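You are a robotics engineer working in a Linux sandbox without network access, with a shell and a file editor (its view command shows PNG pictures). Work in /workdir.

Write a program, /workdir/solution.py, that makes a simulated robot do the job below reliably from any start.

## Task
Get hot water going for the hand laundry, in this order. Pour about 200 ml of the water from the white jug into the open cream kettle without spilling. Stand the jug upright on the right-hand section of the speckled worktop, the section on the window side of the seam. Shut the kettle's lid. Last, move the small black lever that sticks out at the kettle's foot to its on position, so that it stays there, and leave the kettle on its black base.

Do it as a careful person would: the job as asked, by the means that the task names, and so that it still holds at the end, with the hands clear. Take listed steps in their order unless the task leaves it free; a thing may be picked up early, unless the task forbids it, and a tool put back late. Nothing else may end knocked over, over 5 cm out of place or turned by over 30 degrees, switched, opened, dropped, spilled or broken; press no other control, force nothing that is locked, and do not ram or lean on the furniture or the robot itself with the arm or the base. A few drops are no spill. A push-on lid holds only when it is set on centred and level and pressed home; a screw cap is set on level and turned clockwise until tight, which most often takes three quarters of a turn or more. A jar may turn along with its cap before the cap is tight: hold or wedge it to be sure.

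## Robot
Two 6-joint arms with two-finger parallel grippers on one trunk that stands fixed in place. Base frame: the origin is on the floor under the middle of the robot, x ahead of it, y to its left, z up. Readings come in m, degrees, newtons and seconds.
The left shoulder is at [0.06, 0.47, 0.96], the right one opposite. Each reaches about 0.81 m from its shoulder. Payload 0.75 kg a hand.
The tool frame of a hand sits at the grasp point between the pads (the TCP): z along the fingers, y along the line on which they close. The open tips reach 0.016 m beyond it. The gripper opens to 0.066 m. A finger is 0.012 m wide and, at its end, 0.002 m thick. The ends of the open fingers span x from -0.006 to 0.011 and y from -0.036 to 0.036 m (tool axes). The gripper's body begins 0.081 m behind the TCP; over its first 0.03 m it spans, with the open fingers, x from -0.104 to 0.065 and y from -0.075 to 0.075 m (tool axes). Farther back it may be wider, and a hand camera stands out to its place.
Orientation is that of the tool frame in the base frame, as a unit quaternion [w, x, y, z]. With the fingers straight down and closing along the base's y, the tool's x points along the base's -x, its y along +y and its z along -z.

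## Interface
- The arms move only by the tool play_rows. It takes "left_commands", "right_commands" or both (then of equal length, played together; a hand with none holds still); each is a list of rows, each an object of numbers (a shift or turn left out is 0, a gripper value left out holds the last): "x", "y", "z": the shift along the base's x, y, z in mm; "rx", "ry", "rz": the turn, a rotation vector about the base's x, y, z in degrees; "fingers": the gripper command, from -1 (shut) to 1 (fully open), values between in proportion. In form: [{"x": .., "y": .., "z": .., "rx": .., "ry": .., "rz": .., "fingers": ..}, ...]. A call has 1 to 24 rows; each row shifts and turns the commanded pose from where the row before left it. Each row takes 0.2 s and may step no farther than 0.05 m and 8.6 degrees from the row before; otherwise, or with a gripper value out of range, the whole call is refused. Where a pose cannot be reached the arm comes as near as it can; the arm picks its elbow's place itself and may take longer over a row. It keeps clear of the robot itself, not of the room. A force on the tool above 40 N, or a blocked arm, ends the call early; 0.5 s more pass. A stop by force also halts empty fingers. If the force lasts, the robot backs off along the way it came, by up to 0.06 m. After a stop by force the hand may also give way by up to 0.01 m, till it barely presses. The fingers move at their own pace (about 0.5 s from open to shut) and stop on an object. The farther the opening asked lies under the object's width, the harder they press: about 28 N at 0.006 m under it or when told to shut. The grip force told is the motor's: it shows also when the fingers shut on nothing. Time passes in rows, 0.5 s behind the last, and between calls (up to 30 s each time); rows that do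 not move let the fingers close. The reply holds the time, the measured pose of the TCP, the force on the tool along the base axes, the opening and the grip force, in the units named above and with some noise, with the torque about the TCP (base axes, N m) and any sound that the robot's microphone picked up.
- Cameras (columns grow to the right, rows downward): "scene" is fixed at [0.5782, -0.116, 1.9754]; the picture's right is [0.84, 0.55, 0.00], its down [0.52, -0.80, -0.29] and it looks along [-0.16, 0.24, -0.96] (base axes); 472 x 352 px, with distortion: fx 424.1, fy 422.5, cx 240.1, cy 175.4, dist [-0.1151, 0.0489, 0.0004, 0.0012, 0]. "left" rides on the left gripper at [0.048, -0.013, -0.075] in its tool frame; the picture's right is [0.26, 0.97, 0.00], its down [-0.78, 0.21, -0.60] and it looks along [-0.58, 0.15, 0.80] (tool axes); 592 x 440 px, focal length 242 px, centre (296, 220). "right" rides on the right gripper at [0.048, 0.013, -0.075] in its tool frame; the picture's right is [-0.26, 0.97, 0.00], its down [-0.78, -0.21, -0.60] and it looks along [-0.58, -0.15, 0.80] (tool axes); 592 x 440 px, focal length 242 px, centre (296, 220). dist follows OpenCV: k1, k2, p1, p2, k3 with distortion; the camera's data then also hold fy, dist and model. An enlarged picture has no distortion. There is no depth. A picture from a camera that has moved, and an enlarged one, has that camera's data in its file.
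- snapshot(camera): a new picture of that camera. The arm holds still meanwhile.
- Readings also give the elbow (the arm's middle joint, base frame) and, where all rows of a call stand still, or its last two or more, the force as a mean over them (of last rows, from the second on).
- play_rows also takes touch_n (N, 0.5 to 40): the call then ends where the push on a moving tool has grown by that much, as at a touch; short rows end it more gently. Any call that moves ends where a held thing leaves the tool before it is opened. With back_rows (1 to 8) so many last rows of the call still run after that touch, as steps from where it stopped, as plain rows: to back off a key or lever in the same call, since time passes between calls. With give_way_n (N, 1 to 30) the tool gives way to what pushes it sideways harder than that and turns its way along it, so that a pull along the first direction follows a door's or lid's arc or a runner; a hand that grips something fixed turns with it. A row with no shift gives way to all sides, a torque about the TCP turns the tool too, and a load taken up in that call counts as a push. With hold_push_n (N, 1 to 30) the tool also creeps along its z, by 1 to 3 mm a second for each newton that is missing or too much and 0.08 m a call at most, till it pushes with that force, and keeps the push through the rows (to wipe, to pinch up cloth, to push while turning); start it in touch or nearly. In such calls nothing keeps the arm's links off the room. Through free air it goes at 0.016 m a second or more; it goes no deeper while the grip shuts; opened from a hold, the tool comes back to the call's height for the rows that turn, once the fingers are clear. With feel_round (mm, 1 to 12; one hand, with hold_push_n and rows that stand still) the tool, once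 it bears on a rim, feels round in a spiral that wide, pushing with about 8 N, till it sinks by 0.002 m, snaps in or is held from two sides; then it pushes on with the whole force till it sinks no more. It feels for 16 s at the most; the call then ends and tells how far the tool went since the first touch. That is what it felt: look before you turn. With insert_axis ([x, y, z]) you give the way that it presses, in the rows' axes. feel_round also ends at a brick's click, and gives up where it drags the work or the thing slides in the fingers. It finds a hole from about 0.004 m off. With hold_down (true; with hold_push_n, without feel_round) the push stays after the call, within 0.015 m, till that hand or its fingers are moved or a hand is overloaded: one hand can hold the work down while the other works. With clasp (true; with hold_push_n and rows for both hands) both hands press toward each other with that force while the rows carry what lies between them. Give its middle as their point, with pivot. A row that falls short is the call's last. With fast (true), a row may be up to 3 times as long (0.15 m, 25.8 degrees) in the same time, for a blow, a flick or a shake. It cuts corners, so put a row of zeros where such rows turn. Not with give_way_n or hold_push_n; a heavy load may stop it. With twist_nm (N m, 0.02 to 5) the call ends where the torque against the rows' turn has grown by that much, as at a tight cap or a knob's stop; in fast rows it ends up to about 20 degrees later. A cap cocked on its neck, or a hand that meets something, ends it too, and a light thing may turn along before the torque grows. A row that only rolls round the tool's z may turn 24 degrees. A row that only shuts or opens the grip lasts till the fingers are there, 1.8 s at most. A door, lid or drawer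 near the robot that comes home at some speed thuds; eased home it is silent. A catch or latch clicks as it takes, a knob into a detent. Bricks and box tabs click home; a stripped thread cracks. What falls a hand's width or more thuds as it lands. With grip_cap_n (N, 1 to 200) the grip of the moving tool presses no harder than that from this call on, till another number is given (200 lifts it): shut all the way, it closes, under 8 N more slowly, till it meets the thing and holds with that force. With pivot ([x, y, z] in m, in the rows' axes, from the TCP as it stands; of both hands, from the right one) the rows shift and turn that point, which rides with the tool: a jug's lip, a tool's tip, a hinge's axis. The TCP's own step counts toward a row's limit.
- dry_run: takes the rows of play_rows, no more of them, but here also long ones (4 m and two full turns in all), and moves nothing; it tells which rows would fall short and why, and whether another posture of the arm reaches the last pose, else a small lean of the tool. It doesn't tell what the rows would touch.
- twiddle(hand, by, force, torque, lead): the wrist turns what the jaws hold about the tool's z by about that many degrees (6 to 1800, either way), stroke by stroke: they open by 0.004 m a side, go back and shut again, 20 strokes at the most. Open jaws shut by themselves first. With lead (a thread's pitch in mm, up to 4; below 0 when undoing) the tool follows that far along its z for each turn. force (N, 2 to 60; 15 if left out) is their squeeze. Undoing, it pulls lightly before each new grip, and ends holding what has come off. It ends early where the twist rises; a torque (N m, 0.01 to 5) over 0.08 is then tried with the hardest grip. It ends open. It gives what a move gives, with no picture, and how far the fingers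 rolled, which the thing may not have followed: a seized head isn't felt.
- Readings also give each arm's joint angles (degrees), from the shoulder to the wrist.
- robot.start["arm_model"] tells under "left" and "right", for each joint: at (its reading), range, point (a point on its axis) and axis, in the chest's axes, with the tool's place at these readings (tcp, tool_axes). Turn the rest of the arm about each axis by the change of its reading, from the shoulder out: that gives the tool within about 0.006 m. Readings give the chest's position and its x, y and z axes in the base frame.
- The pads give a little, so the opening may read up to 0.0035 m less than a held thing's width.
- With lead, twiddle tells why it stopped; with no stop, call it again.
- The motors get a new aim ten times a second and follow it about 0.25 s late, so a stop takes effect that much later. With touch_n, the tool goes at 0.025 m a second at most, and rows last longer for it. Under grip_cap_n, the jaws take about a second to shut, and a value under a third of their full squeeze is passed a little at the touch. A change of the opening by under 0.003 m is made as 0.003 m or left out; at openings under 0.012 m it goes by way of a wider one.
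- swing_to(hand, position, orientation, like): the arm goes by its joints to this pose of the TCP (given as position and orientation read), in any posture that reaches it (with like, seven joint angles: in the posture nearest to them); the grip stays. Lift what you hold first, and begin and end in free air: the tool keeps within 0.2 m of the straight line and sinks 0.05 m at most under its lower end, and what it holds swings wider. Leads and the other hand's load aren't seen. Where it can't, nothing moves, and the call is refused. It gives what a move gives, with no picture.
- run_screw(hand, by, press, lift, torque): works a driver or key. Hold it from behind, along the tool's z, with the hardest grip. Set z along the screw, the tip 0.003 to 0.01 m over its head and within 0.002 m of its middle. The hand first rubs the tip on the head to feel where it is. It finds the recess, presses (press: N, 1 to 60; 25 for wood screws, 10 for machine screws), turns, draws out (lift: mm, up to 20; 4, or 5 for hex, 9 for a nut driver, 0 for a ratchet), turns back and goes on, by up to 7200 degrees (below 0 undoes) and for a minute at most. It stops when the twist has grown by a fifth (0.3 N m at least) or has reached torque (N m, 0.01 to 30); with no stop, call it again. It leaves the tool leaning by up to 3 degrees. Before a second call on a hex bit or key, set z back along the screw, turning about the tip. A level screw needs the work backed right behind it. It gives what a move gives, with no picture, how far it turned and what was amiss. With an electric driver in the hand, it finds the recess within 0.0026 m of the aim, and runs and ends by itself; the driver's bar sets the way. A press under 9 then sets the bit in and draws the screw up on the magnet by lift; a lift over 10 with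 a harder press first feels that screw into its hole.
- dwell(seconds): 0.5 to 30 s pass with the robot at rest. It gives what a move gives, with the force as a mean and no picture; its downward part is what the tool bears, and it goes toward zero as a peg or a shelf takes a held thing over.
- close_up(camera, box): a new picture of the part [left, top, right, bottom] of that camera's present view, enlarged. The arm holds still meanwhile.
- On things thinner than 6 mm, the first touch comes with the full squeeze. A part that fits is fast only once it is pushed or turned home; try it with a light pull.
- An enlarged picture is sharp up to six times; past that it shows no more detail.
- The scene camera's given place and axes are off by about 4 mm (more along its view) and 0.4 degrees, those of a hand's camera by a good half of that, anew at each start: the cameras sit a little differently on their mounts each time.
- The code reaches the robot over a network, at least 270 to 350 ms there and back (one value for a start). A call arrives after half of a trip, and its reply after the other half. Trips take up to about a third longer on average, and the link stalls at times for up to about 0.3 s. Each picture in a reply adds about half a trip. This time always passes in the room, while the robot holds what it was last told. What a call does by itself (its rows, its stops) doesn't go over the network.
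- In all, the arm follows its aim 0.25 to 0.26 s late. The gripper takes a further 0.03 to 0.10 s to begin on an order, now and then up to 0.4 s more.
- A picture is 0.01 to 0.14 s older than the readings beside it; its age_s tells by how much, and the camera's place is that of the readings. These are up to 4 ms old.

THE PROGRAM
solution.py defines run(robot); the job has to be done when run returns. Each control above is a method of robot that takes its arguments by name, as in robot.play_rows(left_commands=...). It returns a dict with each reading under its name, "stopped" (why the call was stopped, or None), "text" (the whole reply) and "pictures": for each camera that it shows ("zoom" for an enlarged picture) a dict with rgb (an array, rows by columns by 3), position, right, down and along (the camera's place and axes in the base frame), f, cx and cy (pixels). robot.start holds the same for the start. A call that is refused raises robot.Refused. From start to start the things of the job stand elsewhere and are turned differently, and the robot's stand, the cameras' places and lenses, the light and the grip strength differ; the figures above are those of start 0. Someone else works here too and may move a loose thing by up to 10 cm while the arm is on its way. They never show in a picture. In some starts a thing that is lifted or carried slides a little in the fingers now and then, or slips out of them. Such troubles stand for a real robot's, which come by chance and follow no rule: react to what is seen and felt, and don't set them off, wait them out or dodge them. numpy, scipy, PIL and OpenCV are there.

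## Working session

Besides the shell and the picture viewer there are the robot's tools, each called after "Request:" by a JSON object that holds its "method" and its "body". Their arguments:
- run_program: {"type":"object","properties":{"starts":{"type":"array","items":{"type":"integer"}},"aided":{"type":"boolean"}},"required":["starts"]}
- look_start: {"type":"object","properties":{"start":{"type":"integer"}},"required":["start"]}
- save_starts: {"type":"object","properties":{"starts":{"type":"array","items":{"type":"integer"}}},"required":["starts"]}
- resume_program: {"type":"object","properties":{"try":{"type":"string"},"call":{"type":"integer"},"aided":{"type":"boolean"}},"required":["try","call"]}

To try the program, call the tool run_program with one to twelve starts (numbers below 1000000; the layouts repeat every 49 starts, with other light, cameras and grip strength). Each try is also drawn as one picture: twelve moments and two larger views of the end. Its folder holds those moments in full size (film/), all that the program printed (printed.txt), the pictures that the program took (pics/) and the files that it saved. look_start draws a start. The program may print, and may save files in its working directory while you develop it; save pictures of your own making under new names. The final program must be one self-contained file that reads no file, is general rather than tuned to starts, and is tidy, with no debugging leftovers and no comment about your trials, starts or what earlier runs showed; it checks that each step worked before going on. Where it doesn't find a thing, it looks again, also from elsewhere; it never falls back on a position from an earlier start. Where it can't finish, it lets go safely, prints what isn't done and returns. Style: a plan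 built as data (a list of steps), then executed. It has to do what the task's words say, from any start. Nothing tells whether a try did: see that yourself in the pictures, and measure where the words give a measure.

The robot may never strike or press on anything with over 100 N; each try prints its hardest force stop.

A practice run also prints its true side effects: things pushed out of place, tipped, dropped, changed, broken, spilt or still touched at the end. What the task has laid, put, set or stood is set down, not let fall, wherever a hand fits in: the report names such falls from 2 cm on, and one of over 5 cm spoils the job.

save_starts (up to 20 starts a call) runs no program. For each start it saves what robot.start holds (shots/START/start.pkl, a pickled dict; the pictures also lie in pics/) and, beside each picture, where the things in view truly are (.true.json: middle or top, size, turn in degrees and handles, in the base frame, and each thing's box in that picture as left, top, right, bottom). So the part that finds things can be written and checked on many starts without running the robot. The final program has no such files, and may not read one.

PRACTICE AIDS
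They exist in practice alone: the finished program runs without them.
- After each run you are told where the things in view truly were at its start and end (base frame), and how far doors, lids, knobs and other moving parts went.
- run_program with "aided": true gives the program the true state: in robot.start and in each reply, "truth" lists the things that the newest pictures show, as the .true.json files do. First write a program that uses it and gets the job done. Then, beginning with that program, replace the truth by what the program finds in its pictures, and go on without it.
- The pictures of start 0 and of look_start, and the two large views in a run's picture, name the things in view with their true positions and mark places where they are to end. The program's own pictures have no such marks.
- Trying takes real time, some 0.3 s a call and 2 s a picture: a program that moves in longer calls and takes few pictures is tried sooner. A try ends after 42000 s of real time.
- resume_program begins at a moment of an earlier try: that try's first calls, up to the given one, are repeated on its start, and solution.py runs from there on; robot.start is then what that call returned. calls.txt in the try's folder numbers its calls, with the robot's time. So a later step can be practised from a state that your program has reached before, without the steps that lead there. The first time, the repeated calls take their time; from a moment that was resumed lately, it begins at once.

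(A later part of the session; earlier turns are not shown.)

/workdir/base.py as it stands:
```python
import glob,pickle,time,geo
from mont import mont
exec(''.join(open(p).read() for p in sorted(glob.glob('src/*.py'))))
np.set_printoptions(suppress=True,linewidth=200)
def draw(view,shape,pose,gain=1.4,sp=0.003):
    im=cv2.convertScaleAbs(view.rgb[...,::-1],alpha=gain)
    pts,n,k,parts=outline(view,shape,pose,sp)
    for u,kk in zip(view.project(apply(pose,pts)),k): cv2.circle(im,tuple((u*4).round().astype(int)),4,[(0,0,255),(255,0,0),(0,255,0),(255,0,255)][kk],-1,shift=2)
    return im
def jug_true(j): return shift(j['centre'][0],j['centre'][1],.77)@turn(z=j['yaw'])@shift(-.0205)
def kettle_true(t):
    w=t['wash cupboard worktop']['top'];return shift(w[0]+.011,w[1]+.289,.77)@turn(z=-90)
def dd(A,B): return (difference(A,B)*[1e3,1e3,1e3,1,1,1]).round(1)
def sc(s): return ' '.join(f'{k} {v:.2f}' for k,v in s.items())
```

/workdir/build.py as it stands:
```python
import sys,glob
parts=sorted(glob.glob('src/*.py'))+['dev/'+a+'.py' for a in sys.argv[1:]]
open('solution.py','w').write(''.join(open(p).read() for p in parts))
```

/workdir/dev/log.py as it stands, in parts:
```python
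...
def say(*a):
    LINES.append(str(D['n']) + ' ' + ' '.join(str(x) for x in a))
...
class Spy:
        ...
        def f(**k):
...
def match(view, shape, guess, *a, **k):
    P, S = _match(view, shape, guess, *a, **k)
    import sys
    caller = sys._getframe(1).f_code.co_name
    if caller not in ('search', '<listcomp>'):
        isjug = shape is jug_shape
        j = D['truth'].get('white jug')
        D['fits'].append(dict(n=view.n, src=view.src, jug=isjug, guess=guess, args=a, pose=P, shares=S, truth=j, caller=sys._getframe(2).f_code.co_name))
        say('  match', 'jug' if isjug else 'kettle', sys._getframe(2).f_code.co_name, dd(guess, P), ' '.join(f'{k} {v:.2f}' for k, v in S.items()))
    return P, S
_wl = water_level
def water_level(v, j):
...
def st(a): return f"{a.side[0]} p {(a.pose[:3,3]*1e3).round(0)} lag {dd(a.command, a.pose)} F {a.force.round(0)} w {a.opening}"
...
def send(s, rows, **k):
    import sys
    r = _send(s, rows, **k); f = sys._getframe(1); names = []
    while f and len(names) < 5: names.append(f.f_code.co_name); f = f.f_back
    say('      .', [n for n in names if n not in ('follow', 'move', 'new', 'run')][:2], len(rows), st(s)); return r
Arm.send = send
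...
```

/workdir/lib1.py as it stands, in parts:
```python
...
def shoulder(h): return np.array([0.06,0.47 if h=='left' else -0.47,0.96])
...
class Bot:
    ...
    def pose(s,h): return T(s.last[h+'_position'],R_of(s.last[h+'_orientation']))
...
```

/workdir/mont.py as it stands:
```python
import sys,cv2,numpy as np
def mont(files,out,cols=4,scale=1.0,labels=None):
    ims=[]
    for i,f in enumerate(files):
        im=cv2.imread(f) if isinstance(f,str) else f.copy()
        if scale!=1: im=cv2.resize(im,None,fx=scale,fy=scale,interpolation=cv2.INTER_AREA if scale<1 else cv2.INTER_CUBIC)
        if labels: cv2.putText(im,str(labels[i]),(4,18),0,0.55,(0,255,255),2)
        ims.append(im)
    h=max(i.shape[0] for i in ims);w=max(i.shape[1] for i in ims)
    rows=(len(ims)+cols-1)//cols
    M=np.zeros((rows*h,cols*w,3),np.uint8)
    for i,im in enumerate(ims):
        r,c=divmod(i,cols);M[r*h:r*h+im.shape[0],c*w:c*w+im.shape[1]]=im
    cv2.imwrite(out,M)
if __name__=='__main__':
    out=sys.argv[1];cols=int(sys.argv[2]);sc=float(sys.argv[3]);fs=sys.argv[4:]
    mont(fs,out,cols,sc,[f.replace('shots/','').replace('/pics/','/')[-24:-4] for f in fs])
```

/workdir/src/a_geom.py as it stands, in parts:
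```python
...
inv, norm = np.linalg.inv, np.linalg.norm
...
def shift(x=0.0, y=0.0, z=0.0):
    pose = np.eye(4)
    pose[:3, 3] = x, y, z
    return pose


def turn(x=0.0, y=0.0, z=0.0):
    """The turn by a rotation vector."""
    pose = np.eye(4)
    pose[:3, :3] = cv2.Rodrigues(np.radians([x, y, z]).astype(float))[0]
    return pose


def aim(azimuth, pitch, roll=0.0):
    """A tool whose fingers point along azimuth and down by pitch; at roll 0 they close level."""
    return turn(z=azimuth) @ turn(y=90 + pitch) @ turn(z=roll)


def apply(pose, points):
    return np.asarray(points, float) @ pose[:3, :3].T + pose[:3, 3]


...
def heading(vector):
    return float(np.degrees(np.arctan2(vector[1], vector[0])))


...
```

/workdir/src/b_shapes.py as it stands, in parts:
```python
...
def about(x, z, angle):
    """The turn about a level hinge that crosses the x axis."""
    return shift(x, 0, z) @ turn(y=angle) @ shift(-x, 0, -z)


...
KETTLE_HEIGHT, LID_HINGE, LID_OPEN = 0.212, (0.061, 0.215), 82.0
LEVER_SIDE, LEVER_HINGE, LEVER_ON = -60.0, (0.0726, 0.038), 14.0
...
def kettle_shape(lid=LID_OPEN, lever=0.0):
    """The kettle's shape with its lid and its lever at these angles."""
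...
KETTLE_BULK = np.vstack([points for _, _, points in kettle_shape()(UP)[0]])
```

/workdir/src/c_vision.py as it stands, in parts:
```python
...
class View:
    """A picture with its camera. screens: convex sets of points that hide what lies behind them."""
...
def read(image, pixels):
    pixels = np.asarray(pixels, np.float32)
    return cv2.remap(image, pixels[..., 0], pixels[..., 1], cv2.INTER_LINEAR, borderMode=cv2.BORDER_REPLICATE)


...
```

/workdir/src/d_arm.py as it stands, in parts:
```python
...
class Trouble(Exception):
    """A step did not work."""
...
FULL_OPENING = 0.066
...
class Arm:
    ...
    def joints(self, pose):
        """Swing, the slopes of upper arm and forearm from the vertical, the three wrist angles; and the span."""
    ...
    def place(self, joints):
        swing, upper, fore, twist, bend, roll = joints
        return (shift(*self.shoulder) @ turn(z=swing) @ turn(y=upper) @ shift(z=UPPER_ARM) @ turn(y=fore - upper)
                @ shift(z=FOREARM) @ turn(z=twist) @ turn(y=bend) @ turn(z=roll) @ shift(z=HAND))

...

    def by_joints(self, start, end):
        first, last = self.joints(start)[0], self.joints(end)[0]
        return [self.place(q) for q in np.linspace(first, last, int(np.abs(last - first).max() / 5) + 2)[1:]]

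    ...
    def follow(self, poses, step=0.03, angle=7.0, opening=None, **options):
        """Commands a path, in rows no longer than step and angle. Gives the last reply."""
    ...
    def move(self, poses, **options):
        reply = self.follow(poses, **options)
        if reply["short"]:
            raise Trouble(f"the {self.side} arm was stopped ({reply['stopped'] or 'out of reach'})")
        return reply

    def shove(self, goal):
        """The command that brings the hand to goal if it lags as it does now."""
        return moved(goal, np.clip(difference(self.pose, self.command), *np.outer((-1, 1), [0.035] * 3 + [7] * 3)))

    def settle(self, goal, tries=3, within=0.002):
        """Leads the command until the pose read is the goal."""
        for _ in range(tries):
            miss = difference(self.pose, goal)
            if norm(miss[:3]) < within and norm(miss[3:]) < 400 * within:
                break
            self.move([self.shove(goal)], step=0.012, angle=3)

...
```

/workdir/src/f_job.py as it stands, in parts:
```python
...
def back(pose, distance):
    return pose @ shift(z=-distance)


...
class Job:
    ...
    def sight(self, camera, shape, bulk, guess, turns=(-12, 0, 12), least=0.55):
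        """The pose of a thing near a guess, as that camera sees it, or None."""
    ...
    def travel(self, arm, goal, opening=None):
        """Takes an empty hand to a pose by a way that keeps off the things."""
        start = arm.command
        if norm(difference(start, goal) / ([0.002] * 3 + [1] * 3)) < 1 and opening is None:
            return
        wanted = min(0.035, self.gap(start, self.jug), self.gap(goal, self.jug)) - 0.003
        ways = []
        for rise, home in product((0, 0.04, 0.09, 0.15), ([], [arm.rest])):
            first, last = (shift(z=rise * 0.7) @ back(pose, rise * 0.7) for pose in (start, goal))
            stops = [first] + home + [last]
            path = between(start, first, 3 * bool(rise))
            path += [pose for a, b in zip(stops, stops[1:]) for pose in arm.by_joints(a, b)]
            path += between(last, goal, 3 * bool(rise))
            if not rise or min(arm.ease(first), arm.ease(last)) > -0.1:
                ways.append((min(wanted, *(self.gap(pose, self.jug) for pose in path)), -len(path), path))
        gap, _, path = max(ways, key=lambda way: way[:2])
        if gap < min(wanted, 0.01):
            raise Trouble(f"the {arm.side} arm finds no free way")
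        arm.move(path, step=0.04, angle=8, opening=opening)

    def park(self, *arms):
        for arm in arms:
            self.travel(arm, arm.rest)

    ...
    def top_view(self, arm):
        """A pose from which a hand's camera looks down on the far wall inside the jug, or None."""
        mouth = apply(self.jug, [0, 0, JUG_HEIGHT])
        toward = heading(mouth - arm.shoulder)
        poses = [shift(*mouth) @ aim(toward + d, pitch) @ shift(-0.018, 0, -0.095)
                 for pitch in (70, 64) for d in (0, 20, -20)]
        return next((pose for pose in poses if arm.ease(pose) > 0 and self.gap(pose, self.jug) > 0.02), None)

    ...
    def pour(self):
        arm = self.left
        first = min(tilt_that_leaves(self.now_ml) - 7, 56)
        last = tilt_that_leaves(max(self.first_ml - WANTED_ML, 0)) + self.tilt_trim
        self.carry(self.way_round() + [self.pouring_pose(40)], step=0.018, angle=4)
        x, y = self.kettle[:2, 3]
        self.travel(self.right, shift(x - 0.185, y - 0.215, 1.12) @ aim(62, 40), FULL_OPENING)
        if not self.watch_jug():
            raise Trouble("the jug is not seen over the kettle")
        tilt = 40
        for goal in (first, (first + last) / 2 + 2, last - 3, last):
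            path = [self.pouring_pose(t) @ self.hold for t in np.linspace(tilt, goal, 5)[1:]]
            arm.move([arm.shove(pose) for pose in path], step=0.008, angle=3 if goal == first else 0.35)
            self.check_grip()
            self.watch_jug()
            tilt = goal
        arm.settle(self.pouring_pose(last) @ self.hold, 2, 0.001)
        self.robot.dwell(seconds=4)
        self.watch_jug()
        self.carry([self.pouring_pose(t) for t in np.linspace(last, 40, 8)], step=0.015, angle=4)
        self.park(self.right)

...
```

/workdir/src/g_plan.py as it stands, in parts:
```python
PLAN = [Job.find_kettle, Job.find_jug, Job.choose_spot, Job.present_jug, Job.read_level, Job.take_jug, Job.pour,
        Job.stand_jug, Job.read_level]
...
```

Request:
{"method": "run_program", "body": {"starts": [1,2], "aided": true}}

```text
start 1: the program ran to its end; ended at 62 s after 35 calls; force stops 0; side effects: none; picture: runs/009_start1/film.png
truly, at the start (base frame, m): white jug middle [0.551, -0.036, 0.843], turned -41.0 degrees; kettle middle [0.57, 0.196, 0.884], turned -90.0 degrees; wash cupboard worktop top [0.559, -0.062, 0.77], turned -90.0 degrees; kettle lid middle [0.571, 0.174, 1.042], turned to 81.8 degrees (shut 0.0, open 82.0); kettle switch middle [0.473, 0.172, 0.808], turned to 0.0 degrees (shut 0.0, open 14.0)
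truly, at the end (base frame, m): white jug middle [0.45, -0.04, 0.843], turned 87.0 degrees; kettle middle [0.57, 0.196, 0.884], turned -90.0 degrees; wash cupboard worktop top [0.559, -0.062, 0.77], turned -90.0 degrees; kettle lid middle [0.571, 0.174, 1.042], turned to 81.8 degrees (shut 0.0, open 82.0); kettle switch middle [0.473, 0.172, 0.808], turned to 0.0 degrees (shut 0.0, open 14.0); bar of soap middle [0.398, 0.745, 0.824], turned -90.0 degrees
truly, parts that move: kettle lid turns from 0 (shut) to 82 (open) degrees: 81.8 at the start, 81.8 to 81.8 on the way, 81.8 at the end; kettle switch turns from 0 (shut) to 14 (open) degrees: 0 at the start, 0 to 0 on the way, 0 at the end; wash cupboard drawer slides from 0 (shut) to 415 (open) mm: 0 at the start, 0 to 0 on the way, 0 at the end; shower gel bottle flip lid turns from 0 (shut) to 150 (open) degrees: -0 at the start, -0 to -0 on the way, -0 at the end
EXC Trouble('the left arm finds no free way')
ml None None

start 2: the program ran to its end; ended at 193 s after 93 calls; force stops 0; side effects: none; picture: runs/009_start2/film.png
truly, at the start (base frame, m): white jug middle [0.36, 0.006, 0.843], turned 69.0 degrees; kettle middle [0.57, 0.196, 0.884], turned -90.0 degrees; wash cupboard worktop top [0.559, -0.062, 0.77], turned -90.0 degrees; kettle lid middle [0.571, 0.174, 1.042], turned to 81.8 degrees (shut 0.0, open 82.0); kettle switch middle [0.473, 0.172, 0.808], turned to 0.0 degrees (shut 0.0, open 14.0)
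truly, at the end (base frame, m): white jug middle [0.425, -0.051, 0.843], turned 109.0 degrees; kettle middle [0.57, 0.196, 0.884], turned -90.0 degrees; wash cupboard worktop top [0.559, -0.062, 0.77], turned -90.0 degrees; kettle lid middle [0.571, 0.174, 1.042], turned to 81.8 degrees (shut 0.0, open 82.0); kettle switch middle [0.473, 0.172, 0.808], turned to 0.0 degrees (shut 0.0, open 14.0); bar of soap middle [0.398, 0.745, 0.824], turned -90.0 degrees
truly, parts that move: kettle lid turns from 0 (shut) to 82 (open) degrees: 81.8 at the start, 81.8 to 81.8 on the way, 81.8 at the end; kettle switch turns from 0 (shut) to 14 (open) degrees: 0 at the start, 0 to 0 on the way, 0 at the end; wash cupboard drawer slides from 0 (shut) to 415 (open) mm: 0 at the start, 0 to 0 on the way, 0 at the end; shampoo bottle flip lid turns from 0 (shut) to 150 (open) degrees: -0 at the start, -0 to -0 on the way, -0 at the end; shower gel bottle flip lid turns from 0 (shut) to 150 (open) degrees: -0 at the start, -0 to -0 on the way, -0 at the end; spray bottle trigger turns from 0 (shut) to 20 (open) degrees: -0 at the start, -0 to -0 on the way, -0 at the end; top drawer unit drawer slides from 0 (shut) to 415 (open) mm: 0 at the start, 0 to 0 on the way, 0 at the end
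EXC Trouble('the left arm finds no free way')
ml 310 310
```

```bash
cd /workdir; cat runs/009_start2/dev.txt | cut -c1-190
```

```text
1       . ['travel', 'park'] 10 l p [ 303.  470. 1159.] lag [ 2.8 -0.2 -1.  -0.3  0.9 -0. ] F [12. -0. 10.] w 0.066
2       . ['travel', 'park'] 1 r p [ 300. -470. 1158.] lag [ 0.  -0.3 -2.3 -0.2  0.5 -0.1] F [ -7.  -1. -10.] w 0.066
4   match kettle search [-1.  -3.1  9.9  0.3 -0.1  0.4] all 0.86 base 0.85 body 0.85 handle 0.85 lever 0.97 lid 0.90 mouth 0.85
4 found kettle [0.577 0.229 0.77 ] -90 true False
6   match jug search [ 0.1  0.3  0.8  0.1 -0.2 -1.4] all 0.75 body 0.97 handle 0.31 rim 0.83
6 found jug [ 0.358 -0.01   0.77 ] 74 true [ 5.8  3.1 -0.5  0.   0.   4.6]
7 stroke left side 54 pitch 55 angle 36
8       . ['travel', 'close_in'] 24 l p [ 380.  105. 1031.] lag [17.6 35.5 61.5  4.5  2.3  4.8] F [-17.  14.  -6.] w 0.0451
9       . ['travel', 'close_in'] 4 l p [363.  74. 972.] lag [ 0.5  4.2  2.8  1.1  0.9 -0.3] F [ 3. -2.  6.] w 0.0451
10   match jug close_in [-11.4   3.    6.   -0.5   0.3  -2.3] all 0.86 body 0.98 handle 0.26 rim 0.98
11       . ['settle', 'close_in'] 1 l p [356.  74. 962.] lag [  1.5   3.8 -10.    1.8   1.9  -0.3] F [ 14. -10.   3.] w 0.0451
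12       . ['settle', 'close_in'] 2 l p [355.  73. 967.] lag [  1.    2.8 -18.3   2.1   2.7  -0.2] F [ 18. -14.   1.] w 0.0451
13       . ['close_in', 'present_jug'] 6 l p [318.  48. 923.] lag [-0.6  4.6 -7.2  1.6  1.9 -0.7] F [10. -8.  1.] w 0.0451
14       . ['settle', 'close_in'] 2 l p [315.  41. 911.] lag [-0.1  4.1  2.   0.7  0.9 -0.5] F [1. 0. 5.] w 0.0451
15       . ['settle', 'close_in'] 1 l p [313.  41. 901.] lag [-1.2  3.4  0.8  0.6  1.  -0.2] F [-5.  4.  3.] w 0.0451
16       . ['grip', 'seize'] 1 l p [313.  40. 901.] lag [-1.5  2.9  1.1  0.5  1.1 -0.1] F [-6.  5.  3.] w 0.0048
17 seized l p [313.  40. 901.] lag [-1.5  2.9  1.1  0.5  1.1 -0.1] F [-6.  5.  3.] w 0.0048 ([0.356, 0.013, 0.843], 71.0, 1, [0.768, 0.918])
18       . ['present_jug'] 2 l p [309.  44. 906.] lag [-4.3  4.3 -9.2  1.8  1.8 -0.5] F [-14.  12.  -5.] w 0.0048
19       . ['settle', 'present_jug'] 1 l p [311.  42. 907.] lag [ -5.8   6.4 -17.5   3.2   3.   -0.4] F [-6.  6. -7.] w 0.0048
20       . ['settle', 'present_jug'] 1 l p [313.  40. 906.] lag [ -5.5   6.8 -26.2   3.9   3.5  -0.4] F [  4.  -3. -10.] w 0.0048
21       . ['present_jug'] 16 l p [369. -31. 908.] lag [ -2.1   5.7 -32.9   2.9   3.5  -0.7] F [ 20. -20.  -6.] w 0.0041
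22       . ['set_down', 'present_jug'] 2 l p [372. -35. 915.] lag [ -1.5   6.7 -36.7   3.2   3.8  -0.3] F [ 20. -21.  -6.] w 0.0041
23       . ['set_down', 'present_jug'] 2 l p [371. -36. 914.] lag [ -1.8   6.  -32.4   2.9   3.4  -0.1] F [ 17. -19.  -5.] w 0.0041
24       . ['set_down', 'present_jug'] 2 l p [371. -36. 912.] lag [ -2.2   5.9 -30.3   2.7   3.3  -0.1] F [ 17. -17.  -4.] w 0.0041
25       . ['set_down', 'present_jug'] 2 l p [370. -36. 910.] lag [ -2.8   5.9 -27.2   2.5   3.1  -0.1] F [ 13. -15.  -4.] w 0.0041
26       . ['set_down', 'present_jug'] 2 l p [371. -37. 910.] lag [ -1.8   5.2 -22.4   2.2   2.8  -0.1] F [ 12. -12.  -2.] w 0.0041
27       . ['set_down', 'present_jug'] 2 l p [371. -37. 906.] lag [ -2.5   5.5 -20.6   2.1   2.7  -0.1] F [ 11. -11.  -2.] w 0.0041
28       . ['set_down', 'present_jug'] 2 l p [370. -37. 904.] lag [ -2.8   5.4 -17.5   1.9   2.5  -0.2] F [ 9. -9. -2.] w 0.0041
29       . ['set_down', 'present_jug'] 2 l p [371. -37. 903.] lag [ -2.6   5.  -13.5   1.6   2.3  -0.4] F [ 5. -6.  0.] w 0.0041
30       . ['set_down', 'present_jug'] 2 l p [371. -38. 903.] lag [-2.   4.  -8.8  1.   2.  -0.4] F [ 6. -7.  4.] w 0.0041
31       . ['grip', 'let_go'] 1 l p [371. -38. 903.] lag [-2.1  3.6 -8.8  0.8  1.8 -0.6] F [-1.  0.  0.] w 0.0401
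32       . ['let_go', 'set_down'] 3 l p [372. -29. 904.] lag [ -3.6   0.7 -23.9   1.6   2.4  -0.8] F [ 14. -16.  -4.] w 0.0401
33       . ['let_go', 'set_down'] 4 l p [381.  12. 963.] lag [ -1.2  -1.3 -20.    1.3   2.1  -0.8] F [ 14. -14.  -2.] w 0.0401
34 let go ([0.418, -0.043, 0.843], 104.0, 0, [0.77, 0.915])
35       . ['travel', 'park'] 24 l p [ 306.  470. 1213.] lag [ 6.3  0.5 53.  -0.8  1.  -0.5] F [ 5. -1. -1.] w 0.0401
36       . ['travel', 'park'] 3 l p [ 303.  472. 1160.] lag [ 3.1  1.6 -0.2 -0.8  1.   0.1] F [12.  1. 10.] w 0.0401
38   match jug search [ 0.7  0.4 -0.3  0.1 -0.2 -1.6] all 0.94 body 1.00 handle 0.83 rim 0.95
38 found jug [ 0.428 -0.061  0.77 ] 103 true [ 5.3  2.2 -0.5  0.   0.  -0.8]
39       . ['travel', 'read_level'] 24 l p [ 435.   48. 1089.] lag [21.3 87.8 80.8  2.9  3.2  6.9] F [-16.  18. -10.] w 0.066
40       . ['travel', 'read_level'] 6 l p [ 411.  -38. 1009.] lag [-2.4  2.2  1.1 -0.4  0.7 -0.1] F [ 3. -3.  6.] w 0.066
41   match jug read_level [-8.6 12.7  0.3  1.3  1.7 -3.3] all 0.59 rim 0.72
41   level None None
42       . ['travel', 'park'] 24 l p [ 356.  434. 1204.] lag [ 55.7 -36.3  43.7  -0.9  -2.6  -7.1] F [12. -3. 11.] w 0.066
43       . ['travel', 'park'] 6 l p [ 303.  470. 1160.] lag [ 2.8  0.2  0.3 -0.8  1.   0.1] F [12.  0. 11.] w 0.066
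44       . ['travel', 'read_level'] 19 r p [ 417.  -77. 1006.] lag [-1.1 -5.  -4.3 -0.4  0.7 -0.5] F [-14. -16.  -5.] w 0.066
45   match jug read_level [ 9.   0.3  5.1 -1.4 -3.  -0.3] all 0.75 body 0.42 handle 0.91 rim 0.81
45   level 44.0 310
46       . ['travel', 'park'] 19 r p [ 306. -470. 1158.] lag [ 5.9  0.3 -1.6 -0.   0.2  0.3] F [13.  1. 10.] w 0.066
47       . ['travel', 'close_in'] 24 l p [ 391.  160. 1005.] lag [ 62.8 121.7 105.7   9.7   7.1  23.3] F [ 0. -2.  5.] w 0.0401
48       . ['travel', 'close_in'] 8 l p [325.  44. 900.] lag [-2.9  5.4  0.4  0.4 -0.1 -0.4] F [-3. 12.  5.] w 0.0401
49   match jug close_in [10.7 10.1  5.8  3.4 -1.8  1.5] all 0.83 body 1.00 handle 0.73
50       . ['close_in', 'take_jug'] 3 l p [375.  35. 892.] lag [-2.7  5.8 -0.9  0.3  0.1 -0.8] F [-6. 14.  5.] w 0.0401
51   match jug close_in [ 2.5 -1.6  0.4 -0.1  0.1 -1.9] all 0.81 body 1.00 handle 0.81
52       . ['settle', 'close_in'] 1 l p [380.  33. 890.] lag [-2.6  3.3 -4.6  0.5  0.1 -0.5] F [ 1. -7.  1.] w 0.0401
53       . ['settle', 'close_in'] 1 l p [381.  36. 887.] lag [ -2.2   3.7 -11.3   1.1   0.3  -0.4] F [  3. -12.  -4.] w 0.0401
54       . ['close_in', 'take_jug'] 3 l p [410.  34. 892.] lag [-3.6  5.8 -2.4  0.6  0.1 -0.3] F [-6. 12.  5.] w 0.0401
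55       . ['settle', 'close_in'] 2 l p [422.  32. 879.] lag [-3.8  6.1 -2.3  0.3  0.1 -0.7] F [-7. 13.  6.] w 0.0401
56       . ['grip', 'seize'] 1 l p [423.  31. 878.] lag [-3.   5.1 -2.7 -0.3  0.  -0.4] F [-5. 11.  7.] w 0.0065
57 seized l p [423.  31. 878.] lag [-3.   5.1 -2.7 -0.3  0.  -0.4] F [-5. 11.  7.] w 0.0065 ([0.419, -0.043, 0.843], 104.0, 0, [0.77, 0.915])
58       . ['take_jug'] 6 l p [422.  33. 906.] lag [ -3.8   7.5 -30.    3.7   1.1  -0.9] F [ -0.  -2. -12.] w 0.0065
59       . ['carry', 'pour'] 24 l p [ 406.  352. 1105.] lag [-42.6 -31.9  -8.8  -9.8  -5.7  -7.9] F [ -8.  10. -10.] w 0.0062
60       . ['carry', 'pour'] 4 l p [ 444.  385. 1109.] lag [-4.   1.1 -4.6 -0.3  1.4 -1.3] F [-10.   8.  -9.] w 0.0062
61       . ['travel', 'pour'] 19 r p [ 391.   11. 1113.] lag [-1.4 -3.4 -7.  -0.6  0.8 -0.3] F [-11. -16.  -7.] w 0.066
62   match kettle new [13.2  4.6 10.9 -0.1 -3.8  0.1] all 0.77 base 0.85 body 0.99 handle 0.61 lid 0.79 mouth 0.51
62   match jug new [-7.5 -2.8 -1.8  2.2  4.4  9. ] all 0.80 body 0.61 handle 1.00 rim 0.91
62 watch True est [0.462 0.358 1.04 ] 135 45.8 true ([0.453, 0.355, 1.037], 138.0, 46, [0.928, 1.146]) l p [ 444.  385. 1109.] lag [-4.   1.1 -4.6 -0.3  1.4 -1.3] F [-10.   8.  -9.] w 0.0062
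63       . ['pour'] 9 l p [ 481.  356. 1126.] lag [-1.7  3.3 -5.9 -0.3  1.4 -0.8] F [-11.  10. -10.] w 0.0062
64   match kettle new [13.2  4.7 11.  -0.1 -3.9  0.1] all 0.80 base 0.83 body 0.99 handle 0.61 lid 0.81 mouth 0.74
64   match jug new [ 1.9  1.7  1.4  0.6 -1.4  0.5] all 0.83 body 0.59 handle 0.83 rim 0.97
64 watch True est [0.49  0.34  1.054] 133 55.5 true ([0.481, 0.337, 1.051], 135.0, 56, [0.942, 1.161]) l p [ 481.  356. 1126.] lag [-1.7  3.3 -5.9 -0.3  1.4 -0.8] F [-11.  10. -10.] w 0.0062
65       . ['pour'] 24 l p [ 491.  338. 1134.] lag [ -9.4  10.2 -10.9  -4.   -1.6  -0.7] F [-11.  11. -11.] w 0.0062
66       . ['pour'] 14 l p [ 498.  330. 1139.] lag [-2.2  2.3 -5.7 -0.4  1.2 -0.3] F [-12.  12. -10.] w 0.0062
67   match kettle new [13.3  4.7 11.1 -0.1 -3.9  0.1] all 0.83 base 0.89 body 0.99 handle 0.64 lid 0.86 mouth 0.74
67   match jug new [ 2.7  2.9  1.5  0.1 -0.6 -0. ] all 0.82 body 0.73 handle 0.76 rim 0.91
67 watch True est [0.498 0.327 1.067] 132 66.7 true ([0.488, 0.322, 1.064], 136.0, 67, [0.96, 1.168]) l p [ 498.  330. 1139.] lag [-2.2  2.3 -5.7 -0.4  1.2 -0.3] F [-12.  12. -10.] w 0.0062
68       . ['pour'] 18 l p [ 504.  319. 1144.] lag [-2.1  1.7 -4.7 -0.4  1.2 -0.5] F [-12.  14. -10.] w 0.006
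69   match kettle new [13.2  4.6 11.  -0.1 -3.9  0.1] all 0.82 base 0.95 body 0.99 handle 0.65 lid 0.82 mouth 0.67
69   match jug new [ -7.1 -10.6   2.    1.9  -0.8   0.7] all 0.77 body 0.88 handle 0.59 rim 0.81
69 watch True est [0.493 0.309 1.073] 136 72.5 true ([0.49, 0.317, 1.07], 135.0, 72, [0.969, 1.17]) l p [ 504.  319. 1144.] lag [-2.1  1.7 -4.7 -0.4  1.2 -0.5] F [-12.  14. -10.] w 0.006
70       . ['pour'] 15 l p [ 516.  328. 1144.] lag [-2.5  1.7 -5.5 -0.7  1.2 -0.6] F [-13.  12. -10.] w 0.006
71   match kettle new [13.2  4.7 11.2 -0.  -3.9  0.1] all 0.81 base 0.91 body 0.99 handle 0.63 lid 0.80 mouth 0.71
71   match jug new [ 7.5 10.6 -0.8 -0.6 -0.4 -0. ] all 0.77 body 0.73 handle 0.74 rim 0.80
71 watch True est [0.509 0.329 1.074] 129 73.6 true ([0.499, 0.326, 1.071], 129.0, 74, [0.974, 1.169]) l p [ 516.  328. 1144.] lag [-2.5  1.7 -5.5 -0.7  1.2 -0.6] F [-13.  12. -10.] w 0.006
72       . ['settle', 'pour'] 2 l p [ 510.  318. 1146.] lag [-2.7  2.8 -4.8 -0.7  1.3 -0.4] F [-14.  13. -10.] w 0.006
73       . ['settle', 'pour'] 1 l p [ 510.  316. 1146.] lag [-2.5  2.1 -4.  -0.8  1.3 -0.3] F [-12.  12. -10.] w 0.006
75   match kettle new [13.2  4.6 11.  -0.1 -3.8  0. ] all 0.82 base 0.93 body 0.99 handle 0.62 lid 0.82 mouth 0.74
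75   match jug new [-7.  -9.5  0.8  0.7  0.2 -0. ] all 0.77 body 0.94 handle 0.64 rim 0.77
75 watch True est [0.495 0.308 1.076] 131 75.2 true ([0.493, 0.315, 1.074], 130.0, 75, [0.977, 1.17]) l p [ 510.  316. 1146.] lag [-2.5  2.1 -4.  -0.8  1.3 -0.3] F [-12.  12. -10.] w 0.006
76       . ['carry', 'pour'] 16 l p [ 456.  398. 1100.] lag [ 0.5 -1.9 -8.6  0.4  1.9 -0.8] F [11. -8.  2.] w 0.006
77       . ['travel', 'park'] 19 r p [ 307. -468. 1158.] lag [ 6.8  1.7 -2.1  0.2  0.   0.6] F [13.  1. 10.] w 0.066
78       . ['carry', 'stand_jug'] 24 l p [410.  54. 924.] lag [-13.5  22.8   0.1   1.1   0.1  -0.4] F [-6. 12.  3.] w 0.006
79       . ['carry', 'stand_jug'] 1 l p [418.  35. 920.] lag [-6.4  4.5 -3.9  1.2  0.2 -0.3] F [-7. 13.  3.] w 0.006
80       . ['set_down', 'stand_jug'] 3 l p [425.  30. 889.] lag [-5.5  4.2 -3.1  0.7  0.2 -0.4] F [-6. 12.  4.] w 0.006
81       . ['set_down', 'stand_jug'] 2 l p [426.  30. 888.] lag [-4.7  3.7  1.1  0.4  0.1 -0.5] F [-5. 12.  8.] w 0.006
82       . ['set_down', 'stand_jug'] 2 l p [426.  29. 886.] lag [-4.2  2.4  4.2 -0.2 -0.4 -0.5] F [-5. 12.  8.] w 0.006
83       . ['set_down', 'stand_jug'] 2 l p [427.  28. 884.] lag [-3.7  1.5  7.2 -0.3 -0.6 -0.6] F [-6. 13. 11.] w 0.006
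84       . ['set_down', 'stand_jug'] 2 l p [427.  27. 882.] lag [-3.5  1.1 10.6 -0.6 -0.9 -0.5] F [-6. 11. 13.] w 0.006
85       . ['set_down', 'stand_jug'] 2 l p [427.  27. 882.] lag [-3.   0.4 14.7 -1.1 -1.3 -0.5] F [-6. 12. 14.] w 0.006
86       . ['grip', 'let_go'] 1 l p [427.  28. 868.] lag [-3.7  2.2  1.4  0.  -0.2 -0.3] F [-4.  5.  6.] w 0.0401
87       . ['let_go', 'set_down'] 3 l p [409.  33. 863.] lag [ -2.2   4.9 -20.3   2.2   0.9  -0.4] F [  6. -14. -10.] w 0.0401
88       . ['let_go', 'set_down'] 4 l p [342.  43. 879.] lag [ -1.2   3.4 -15.9   2.1   0.4  -0.4] F [  5. -13. -10.] w 0.0401
89 let go ([0.425, -0.051, 0.843], 109.0, 0, [0.77, 0.915])
90       . ['travel', 'park'] 24 l p [ 384.  431. 1119.] lag [ 83.6 -38.8 -41.2  28.2  -5.7  21.6] F [ 1. -1. -9.] w 0.0401
91       . ['travel', 'park'] 11 l p [ 302.  470. 1160.] lag [ 2.4  0.4  0.5 -0.2  1.   0.5] F [11.  1. 11.] w 0.0401
93   match jug search [ 0.2  0.3  0.1  0.  -0.1 -1.9] all 0.69 body 1.00 handle 0.26 rim 0.79
93 found jug [ 0.437 -0.069  0.77 ] 102 true [ 5.2  1.8 -0.5  0.   0.  -7.2]
93 Traceback (most recent call last):
  File "solution.py", line 1002, in run
    try: _run(Spy(robot))
         ~~~~^^^^^^^^^^^^
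  File "solution.py", line 920, in run
    step(job)
    ~~~~^^^^^
  File "solution.py", line 826, in read_level
    self.travel(arm, pose, FULL_OPENING)
    ~~~~~~~~~~~^^^^^^^^^^^^^^^^^^^^^^^^^
  File "solution.py", line 681, in travel
    raise Trouble(f"the {arm.side} arm finds no free way")
<run_path>.Trouble: the left arm finds no free way
```

View /workdir/runs/009_start2/film.png

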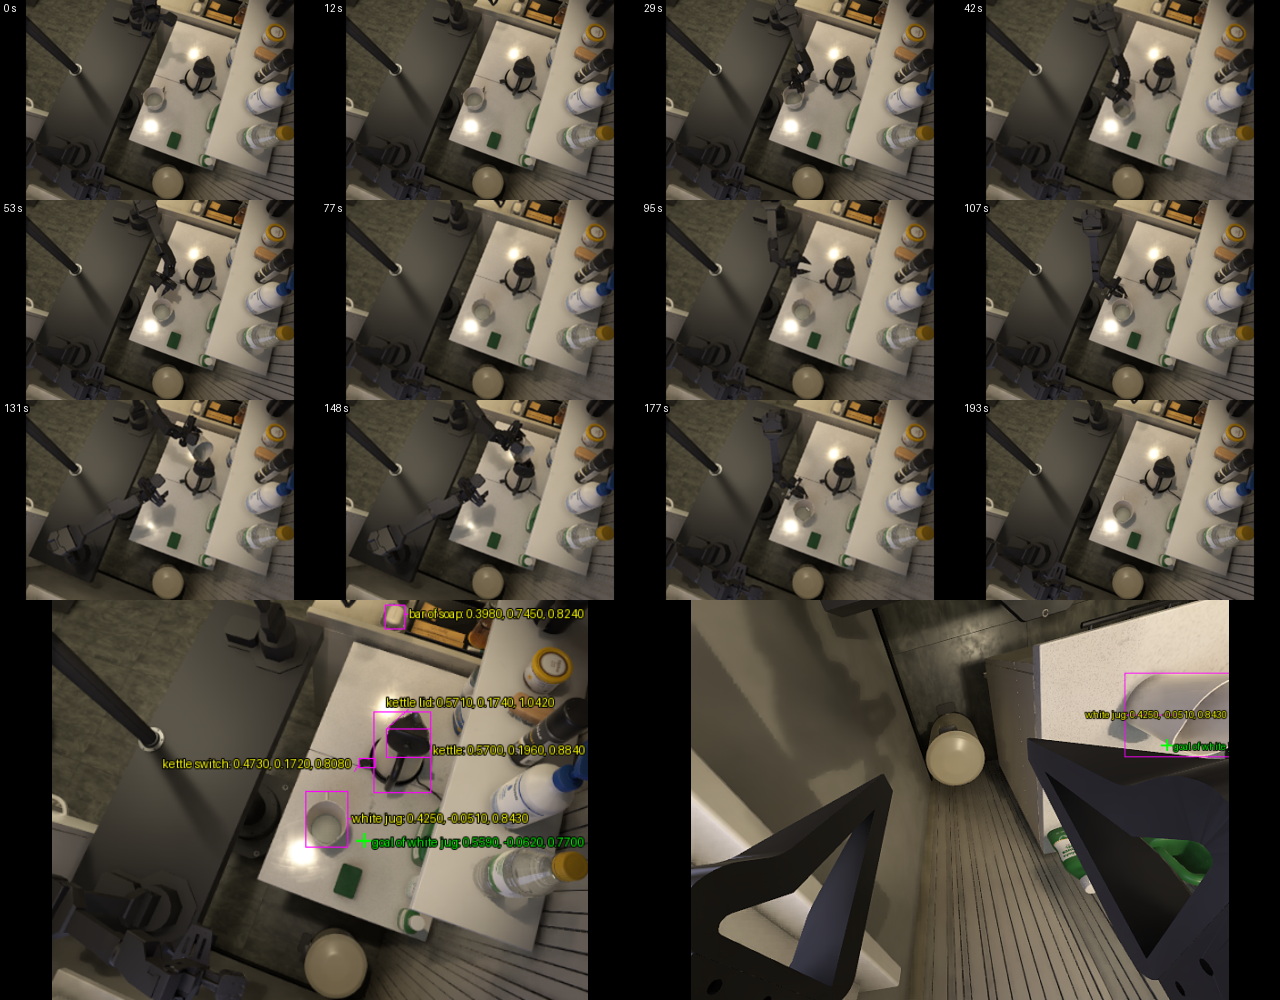

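```bash
cd /workdir; cat > show.py <<'E'
from base import *
import sys
def load(run): return pickle.load(open(f'runs/{run}/log.pkl','rb'))
def pic(f,raw=False):
    v=View(*f['src']);shape=jug_shape if f['jug'] else kettle_shape(*f.get('angles',()))
    im=cv2.convertScaleAbs(v.rgb[...,::-1],alpha=1.4) if raw else draw(v,shape,f['pose'])
    return cv2.resize(im,(592,440))
if __name__=='__main__':
    ims=[];lab=[]
    for a in sys.argv[1:]:
        run,ns=a.split(':');F=load(run)['fits']
        for n in ns.split(','):
            raw=n.endswith('r');k=n.endswith('k');f=[f for f in F if f['n']==int(n.strip('rk')) and (not k or not f['jug'])][-1];ims.append(pic(f,raw));lab.append(run[4:]+' '+n)
    mont(ims,'v/a.png',3 if len(ims)>4 else 2,0.85,lab)
E
python show.py 009_start2:10,41,45,51,69,71
```

```text
(no output)
```

View /workdir/v/a.png

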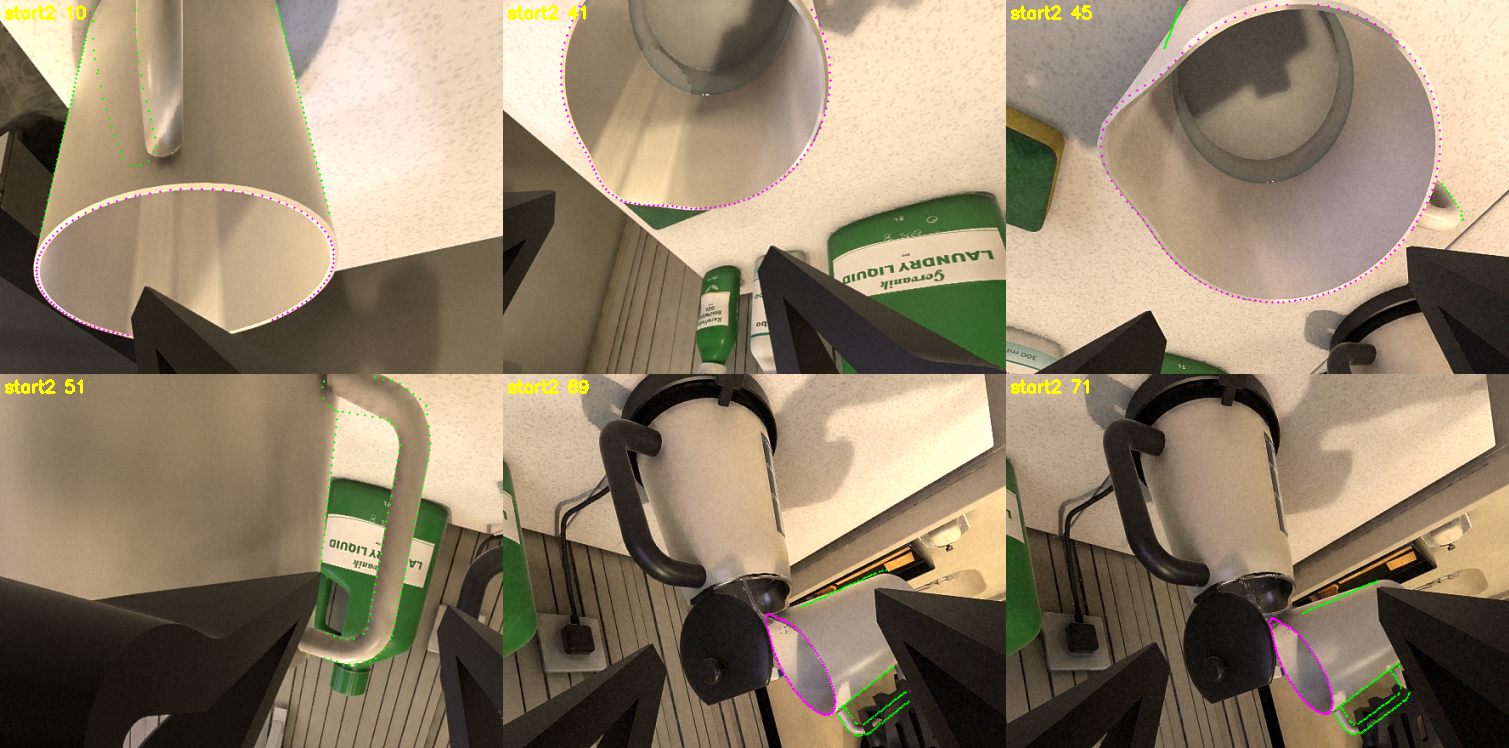

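```bash
cd /workdir; python - <<'E'
s=open('src/f_job.py').read()
s=s.replace('''        for rise, home in product((0, 0.04, 0.09, 0.15), ([], [arm.rest])):''','''        for rise, home in product((0, 0.04, 0.09, 0.15), ([], [arm.tucked(start), arm.tucked(goal)])):''')
s=s.replace('''        poses = [shift(*mouth) @ aim(toward + d, pitch) @ shift(-0.018, 0, -0.095)
                 for pitch in (70, 64) for d in (0, 20, -20)]
''','''        offset = shift(0.056, -0.017 * np.sign(arm.shoulder[1]), -0.138)
        poses = [shift(*mouth) @ aim(toward + d, 71) @ offset for d in (0, 20, -20)]
''')
s=s.replace("shift(x - 0.185, y - 0.215, 1.12) @ aim(62, 40)","shift(x - 0.17, y - 0.215, 1.12) @ aim(74, 42)")
s+='''
    def sight_kettle(self, pose, shape):
        """The kettle as the left hand sees it from a pose."""
        self.travel(self.left, pose, FULL_OPENING)
        seen = self.sight("left", shape, KETTLE_BULK, self.kettle, (0,), 0.45)
        if seen is None:
            raise Trouble("the kettle is not where it was")
        return seen

    def press(self, goal, deepest):
        """Presses straight down on a place with the left fingertips until something clicks."""
        arm = self.left
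        clicked = False
        for _ in range(int(deepest / 0.005)):
            drift = np.clip(goal[:2, 3] - arm.pose[:2, 3], -0.003, 0.003)
            reply = arm.follow([shift(*0.6 * drift, -0.005) @ arm.command], step=0.003)
            clicked = "click" in reply["text"]
            if clicked or reply["short"]:
                break
        arm.move([shift(z=0.07) @ arm.pose], step=0.02)
        return clicked

    def shut_lid(self):
        arm = self.left
        seen = self.sight_kettle(shift(*self.kettle[:3, 3]) @ shift(-0.18, -0.05, 0.31) @ aim(12, 52), kettle_shape())
        near = np.sign(apply(inv(seen), arm.shoulder)[1])

        def fingertip(angle, off, aside=0.029):
            point = apply(seen @ about(*LID_HINGE, angle), [-0.02, near * aside, 0.225 + off])
            return back(shift(*point) @ aim(12, 52), 0.016)

        arm.move([fingertip(LID_OPEN, 0.04, 0.13), fingertip(LID_OPEN, 0.035)], step=0.02, opening=0)
        arm.settle(fingertip(LID_OPEN, 0.03), 2, 0.004)
        arm.move([fingertip(angle, 0.002) for angle in np.linspace(LID_OPEN, 12, 11)], step=0.008)
        arm.settle(fingertip(10, 0.002), 2, 0.004)
        self.press(fingertip(0, 0), 0.08)

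    def press_lever(self):
        arm = self.left
        paddle = turn(z=LEVER_SIDE) @ shift(0.115, 0, 0.04)
        toward = heading(-(self.kettle @ paddle)[:3, 0]) - 15

        def fingertip(kettle, height):
            return back(shift(*(kettle @ paddle)[:3, 3]) @ shift(z=height) @ aim(toward, 45), 0.016)

        seen = self.sight_kettle(back(fingertip(self.kettle, 0.03), 0.09), kettle_shape(0))
        arm.move([arm.shove(back(fingertip(seen, 0.03), 0.02))], step=0.015, opening=0)
        arm.settle(fingertip(seen, 0.022))
        self.press(fingertip(seen, 0), 0.08)
        self.sight_kettle(back(fingertip(self.kettle, 0.03), 0.09), kettle_shape(0, LEVER_ON))
        self.park(arm)
'''
open('src/f_job.py','w').write(s)
s=open('src/d_arm.py').read()
s=s.replace('''    def by_joints(''','''    def tucked(self, pose):
        """The resting posture, swung round toward a pose."""
        return self.place(np.r_[self.joints(pose)[0][0], self.joints(self.rest)[0][1:]])

    def by_joints(''')
open('src/d_arm.py','w').write(s)
s=open('dev/log.py').read()
s=s.replace("caller=sys._getframe(2).f_code.co_name))","angles=getattr(shape,'angles',())))")
s=s.replace("_wl = water_level","""_ks = kettle_shape
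def kettle_shape(*a):
    f = _ks(*a); f.angles = a; return f
_wl = water_level""")
s=s.replace("""    say('      .', [n for n in names if n not in ('follow', 'move', 'new', 'run')][:2], len(rows), st(s)); return r""","""    say('      .', [n for n in names if n not in ('follow', 'move', 'new', 'run')][:2], len(rows), st(s)); return r""")
open('dev/log.py','w').write(s)
E
cat > dev/tail.py <<'E'

PLAN[:] = [Job.find_kettle, Job.find_jug, Job.choose_spot, Job.read_level, Job.shut_lid, Job.press_lever]
E
python build.py log tail; tail -3 runs/009_start2/calls.txt
```

```text
91 190.8 s play_rows
92 191.2 s close_up
93 193.0 s close_up
```

Request:
{"method": "resume_program", "body": {"try": "009_start2", "call": 91, "aided": true}}

```text
start 2: the program ran to its end; ended at 279 s after 49 calls; force stops 0; side effects: none; picture: runs/010_start2/film.png
truly, at the start (base frame, m): white jug middle [0.36, 0.006, 0.843], turned 69.0 degrees; kettle middle [0.57, 0.196, 0.884], turned -90.0 degrees; wash cupboard worktop top [0.559, -0.062, 0.77], turned -90.0 degrees; kettle lid middle [0.571, 0.174, 1.042], turned to 81.8 degrees (shut 0.0, open 82.0); kettle switch middle [0.473, 0.172, 0.808], turned to 0.0 degrees (shut 0.0, open 14.0)
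truly, at the end (base frame, m): white jug middle [0.425, -0.051, 0.843], turned 109.0 degrees; kettle middle [0.57, 0.196, 0.884], turned -91.0 degrees; wash cupboard worktop top [0.559, -0.062, 0.77], turned -90.0 degrees; kettle lid middle [0.57, 0.224, 0.985], turned to -0.0 degrees (shut 0.0, open 82.0); kettle switch middle [0.474, 0.174, 0.799], turned to 14.0 degrees (shut 0.0, open 14.0); bar of soap middle [0.398, 0.745, 0.824], turned -90.0 degrees
truly, parts that move: kettle lid turns from 0 (shut) to 82 (open) degrees: 81.8 at the start, -0 to 81.8 on the way, -0 at the end; kettle switch turns from 0 (shut) to 14 (open) degrees: 0 at the start, 0 to 14 on the way, 14 at the end; wash cupboard drawer slides from 0 (shut) to 415 (open) mm: 0 at the start, 0 to 0 on the way, 0 at the end; shampoo bottle flip lid turns from 0 (shut) to 150 (open) degrees: -0 at the start, -0 to -0 on the way, -0 at the end; shower gel bottle flip lid turns from 0 (shut) to 150 (open) degrees: -0 at the start, -0 to -0 on the way, -0 at the end; spray bottle trigger turns from 0 (shut) to 20 (open) degrees: -0 at the start, -0 to -0 on the way, -0 at the end; top drawer unit drawer slides from 0 (shut) to 415 (open) mm: 0 at the start, 0 to 0 on the way, 0 at the end
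ml 67 67
```

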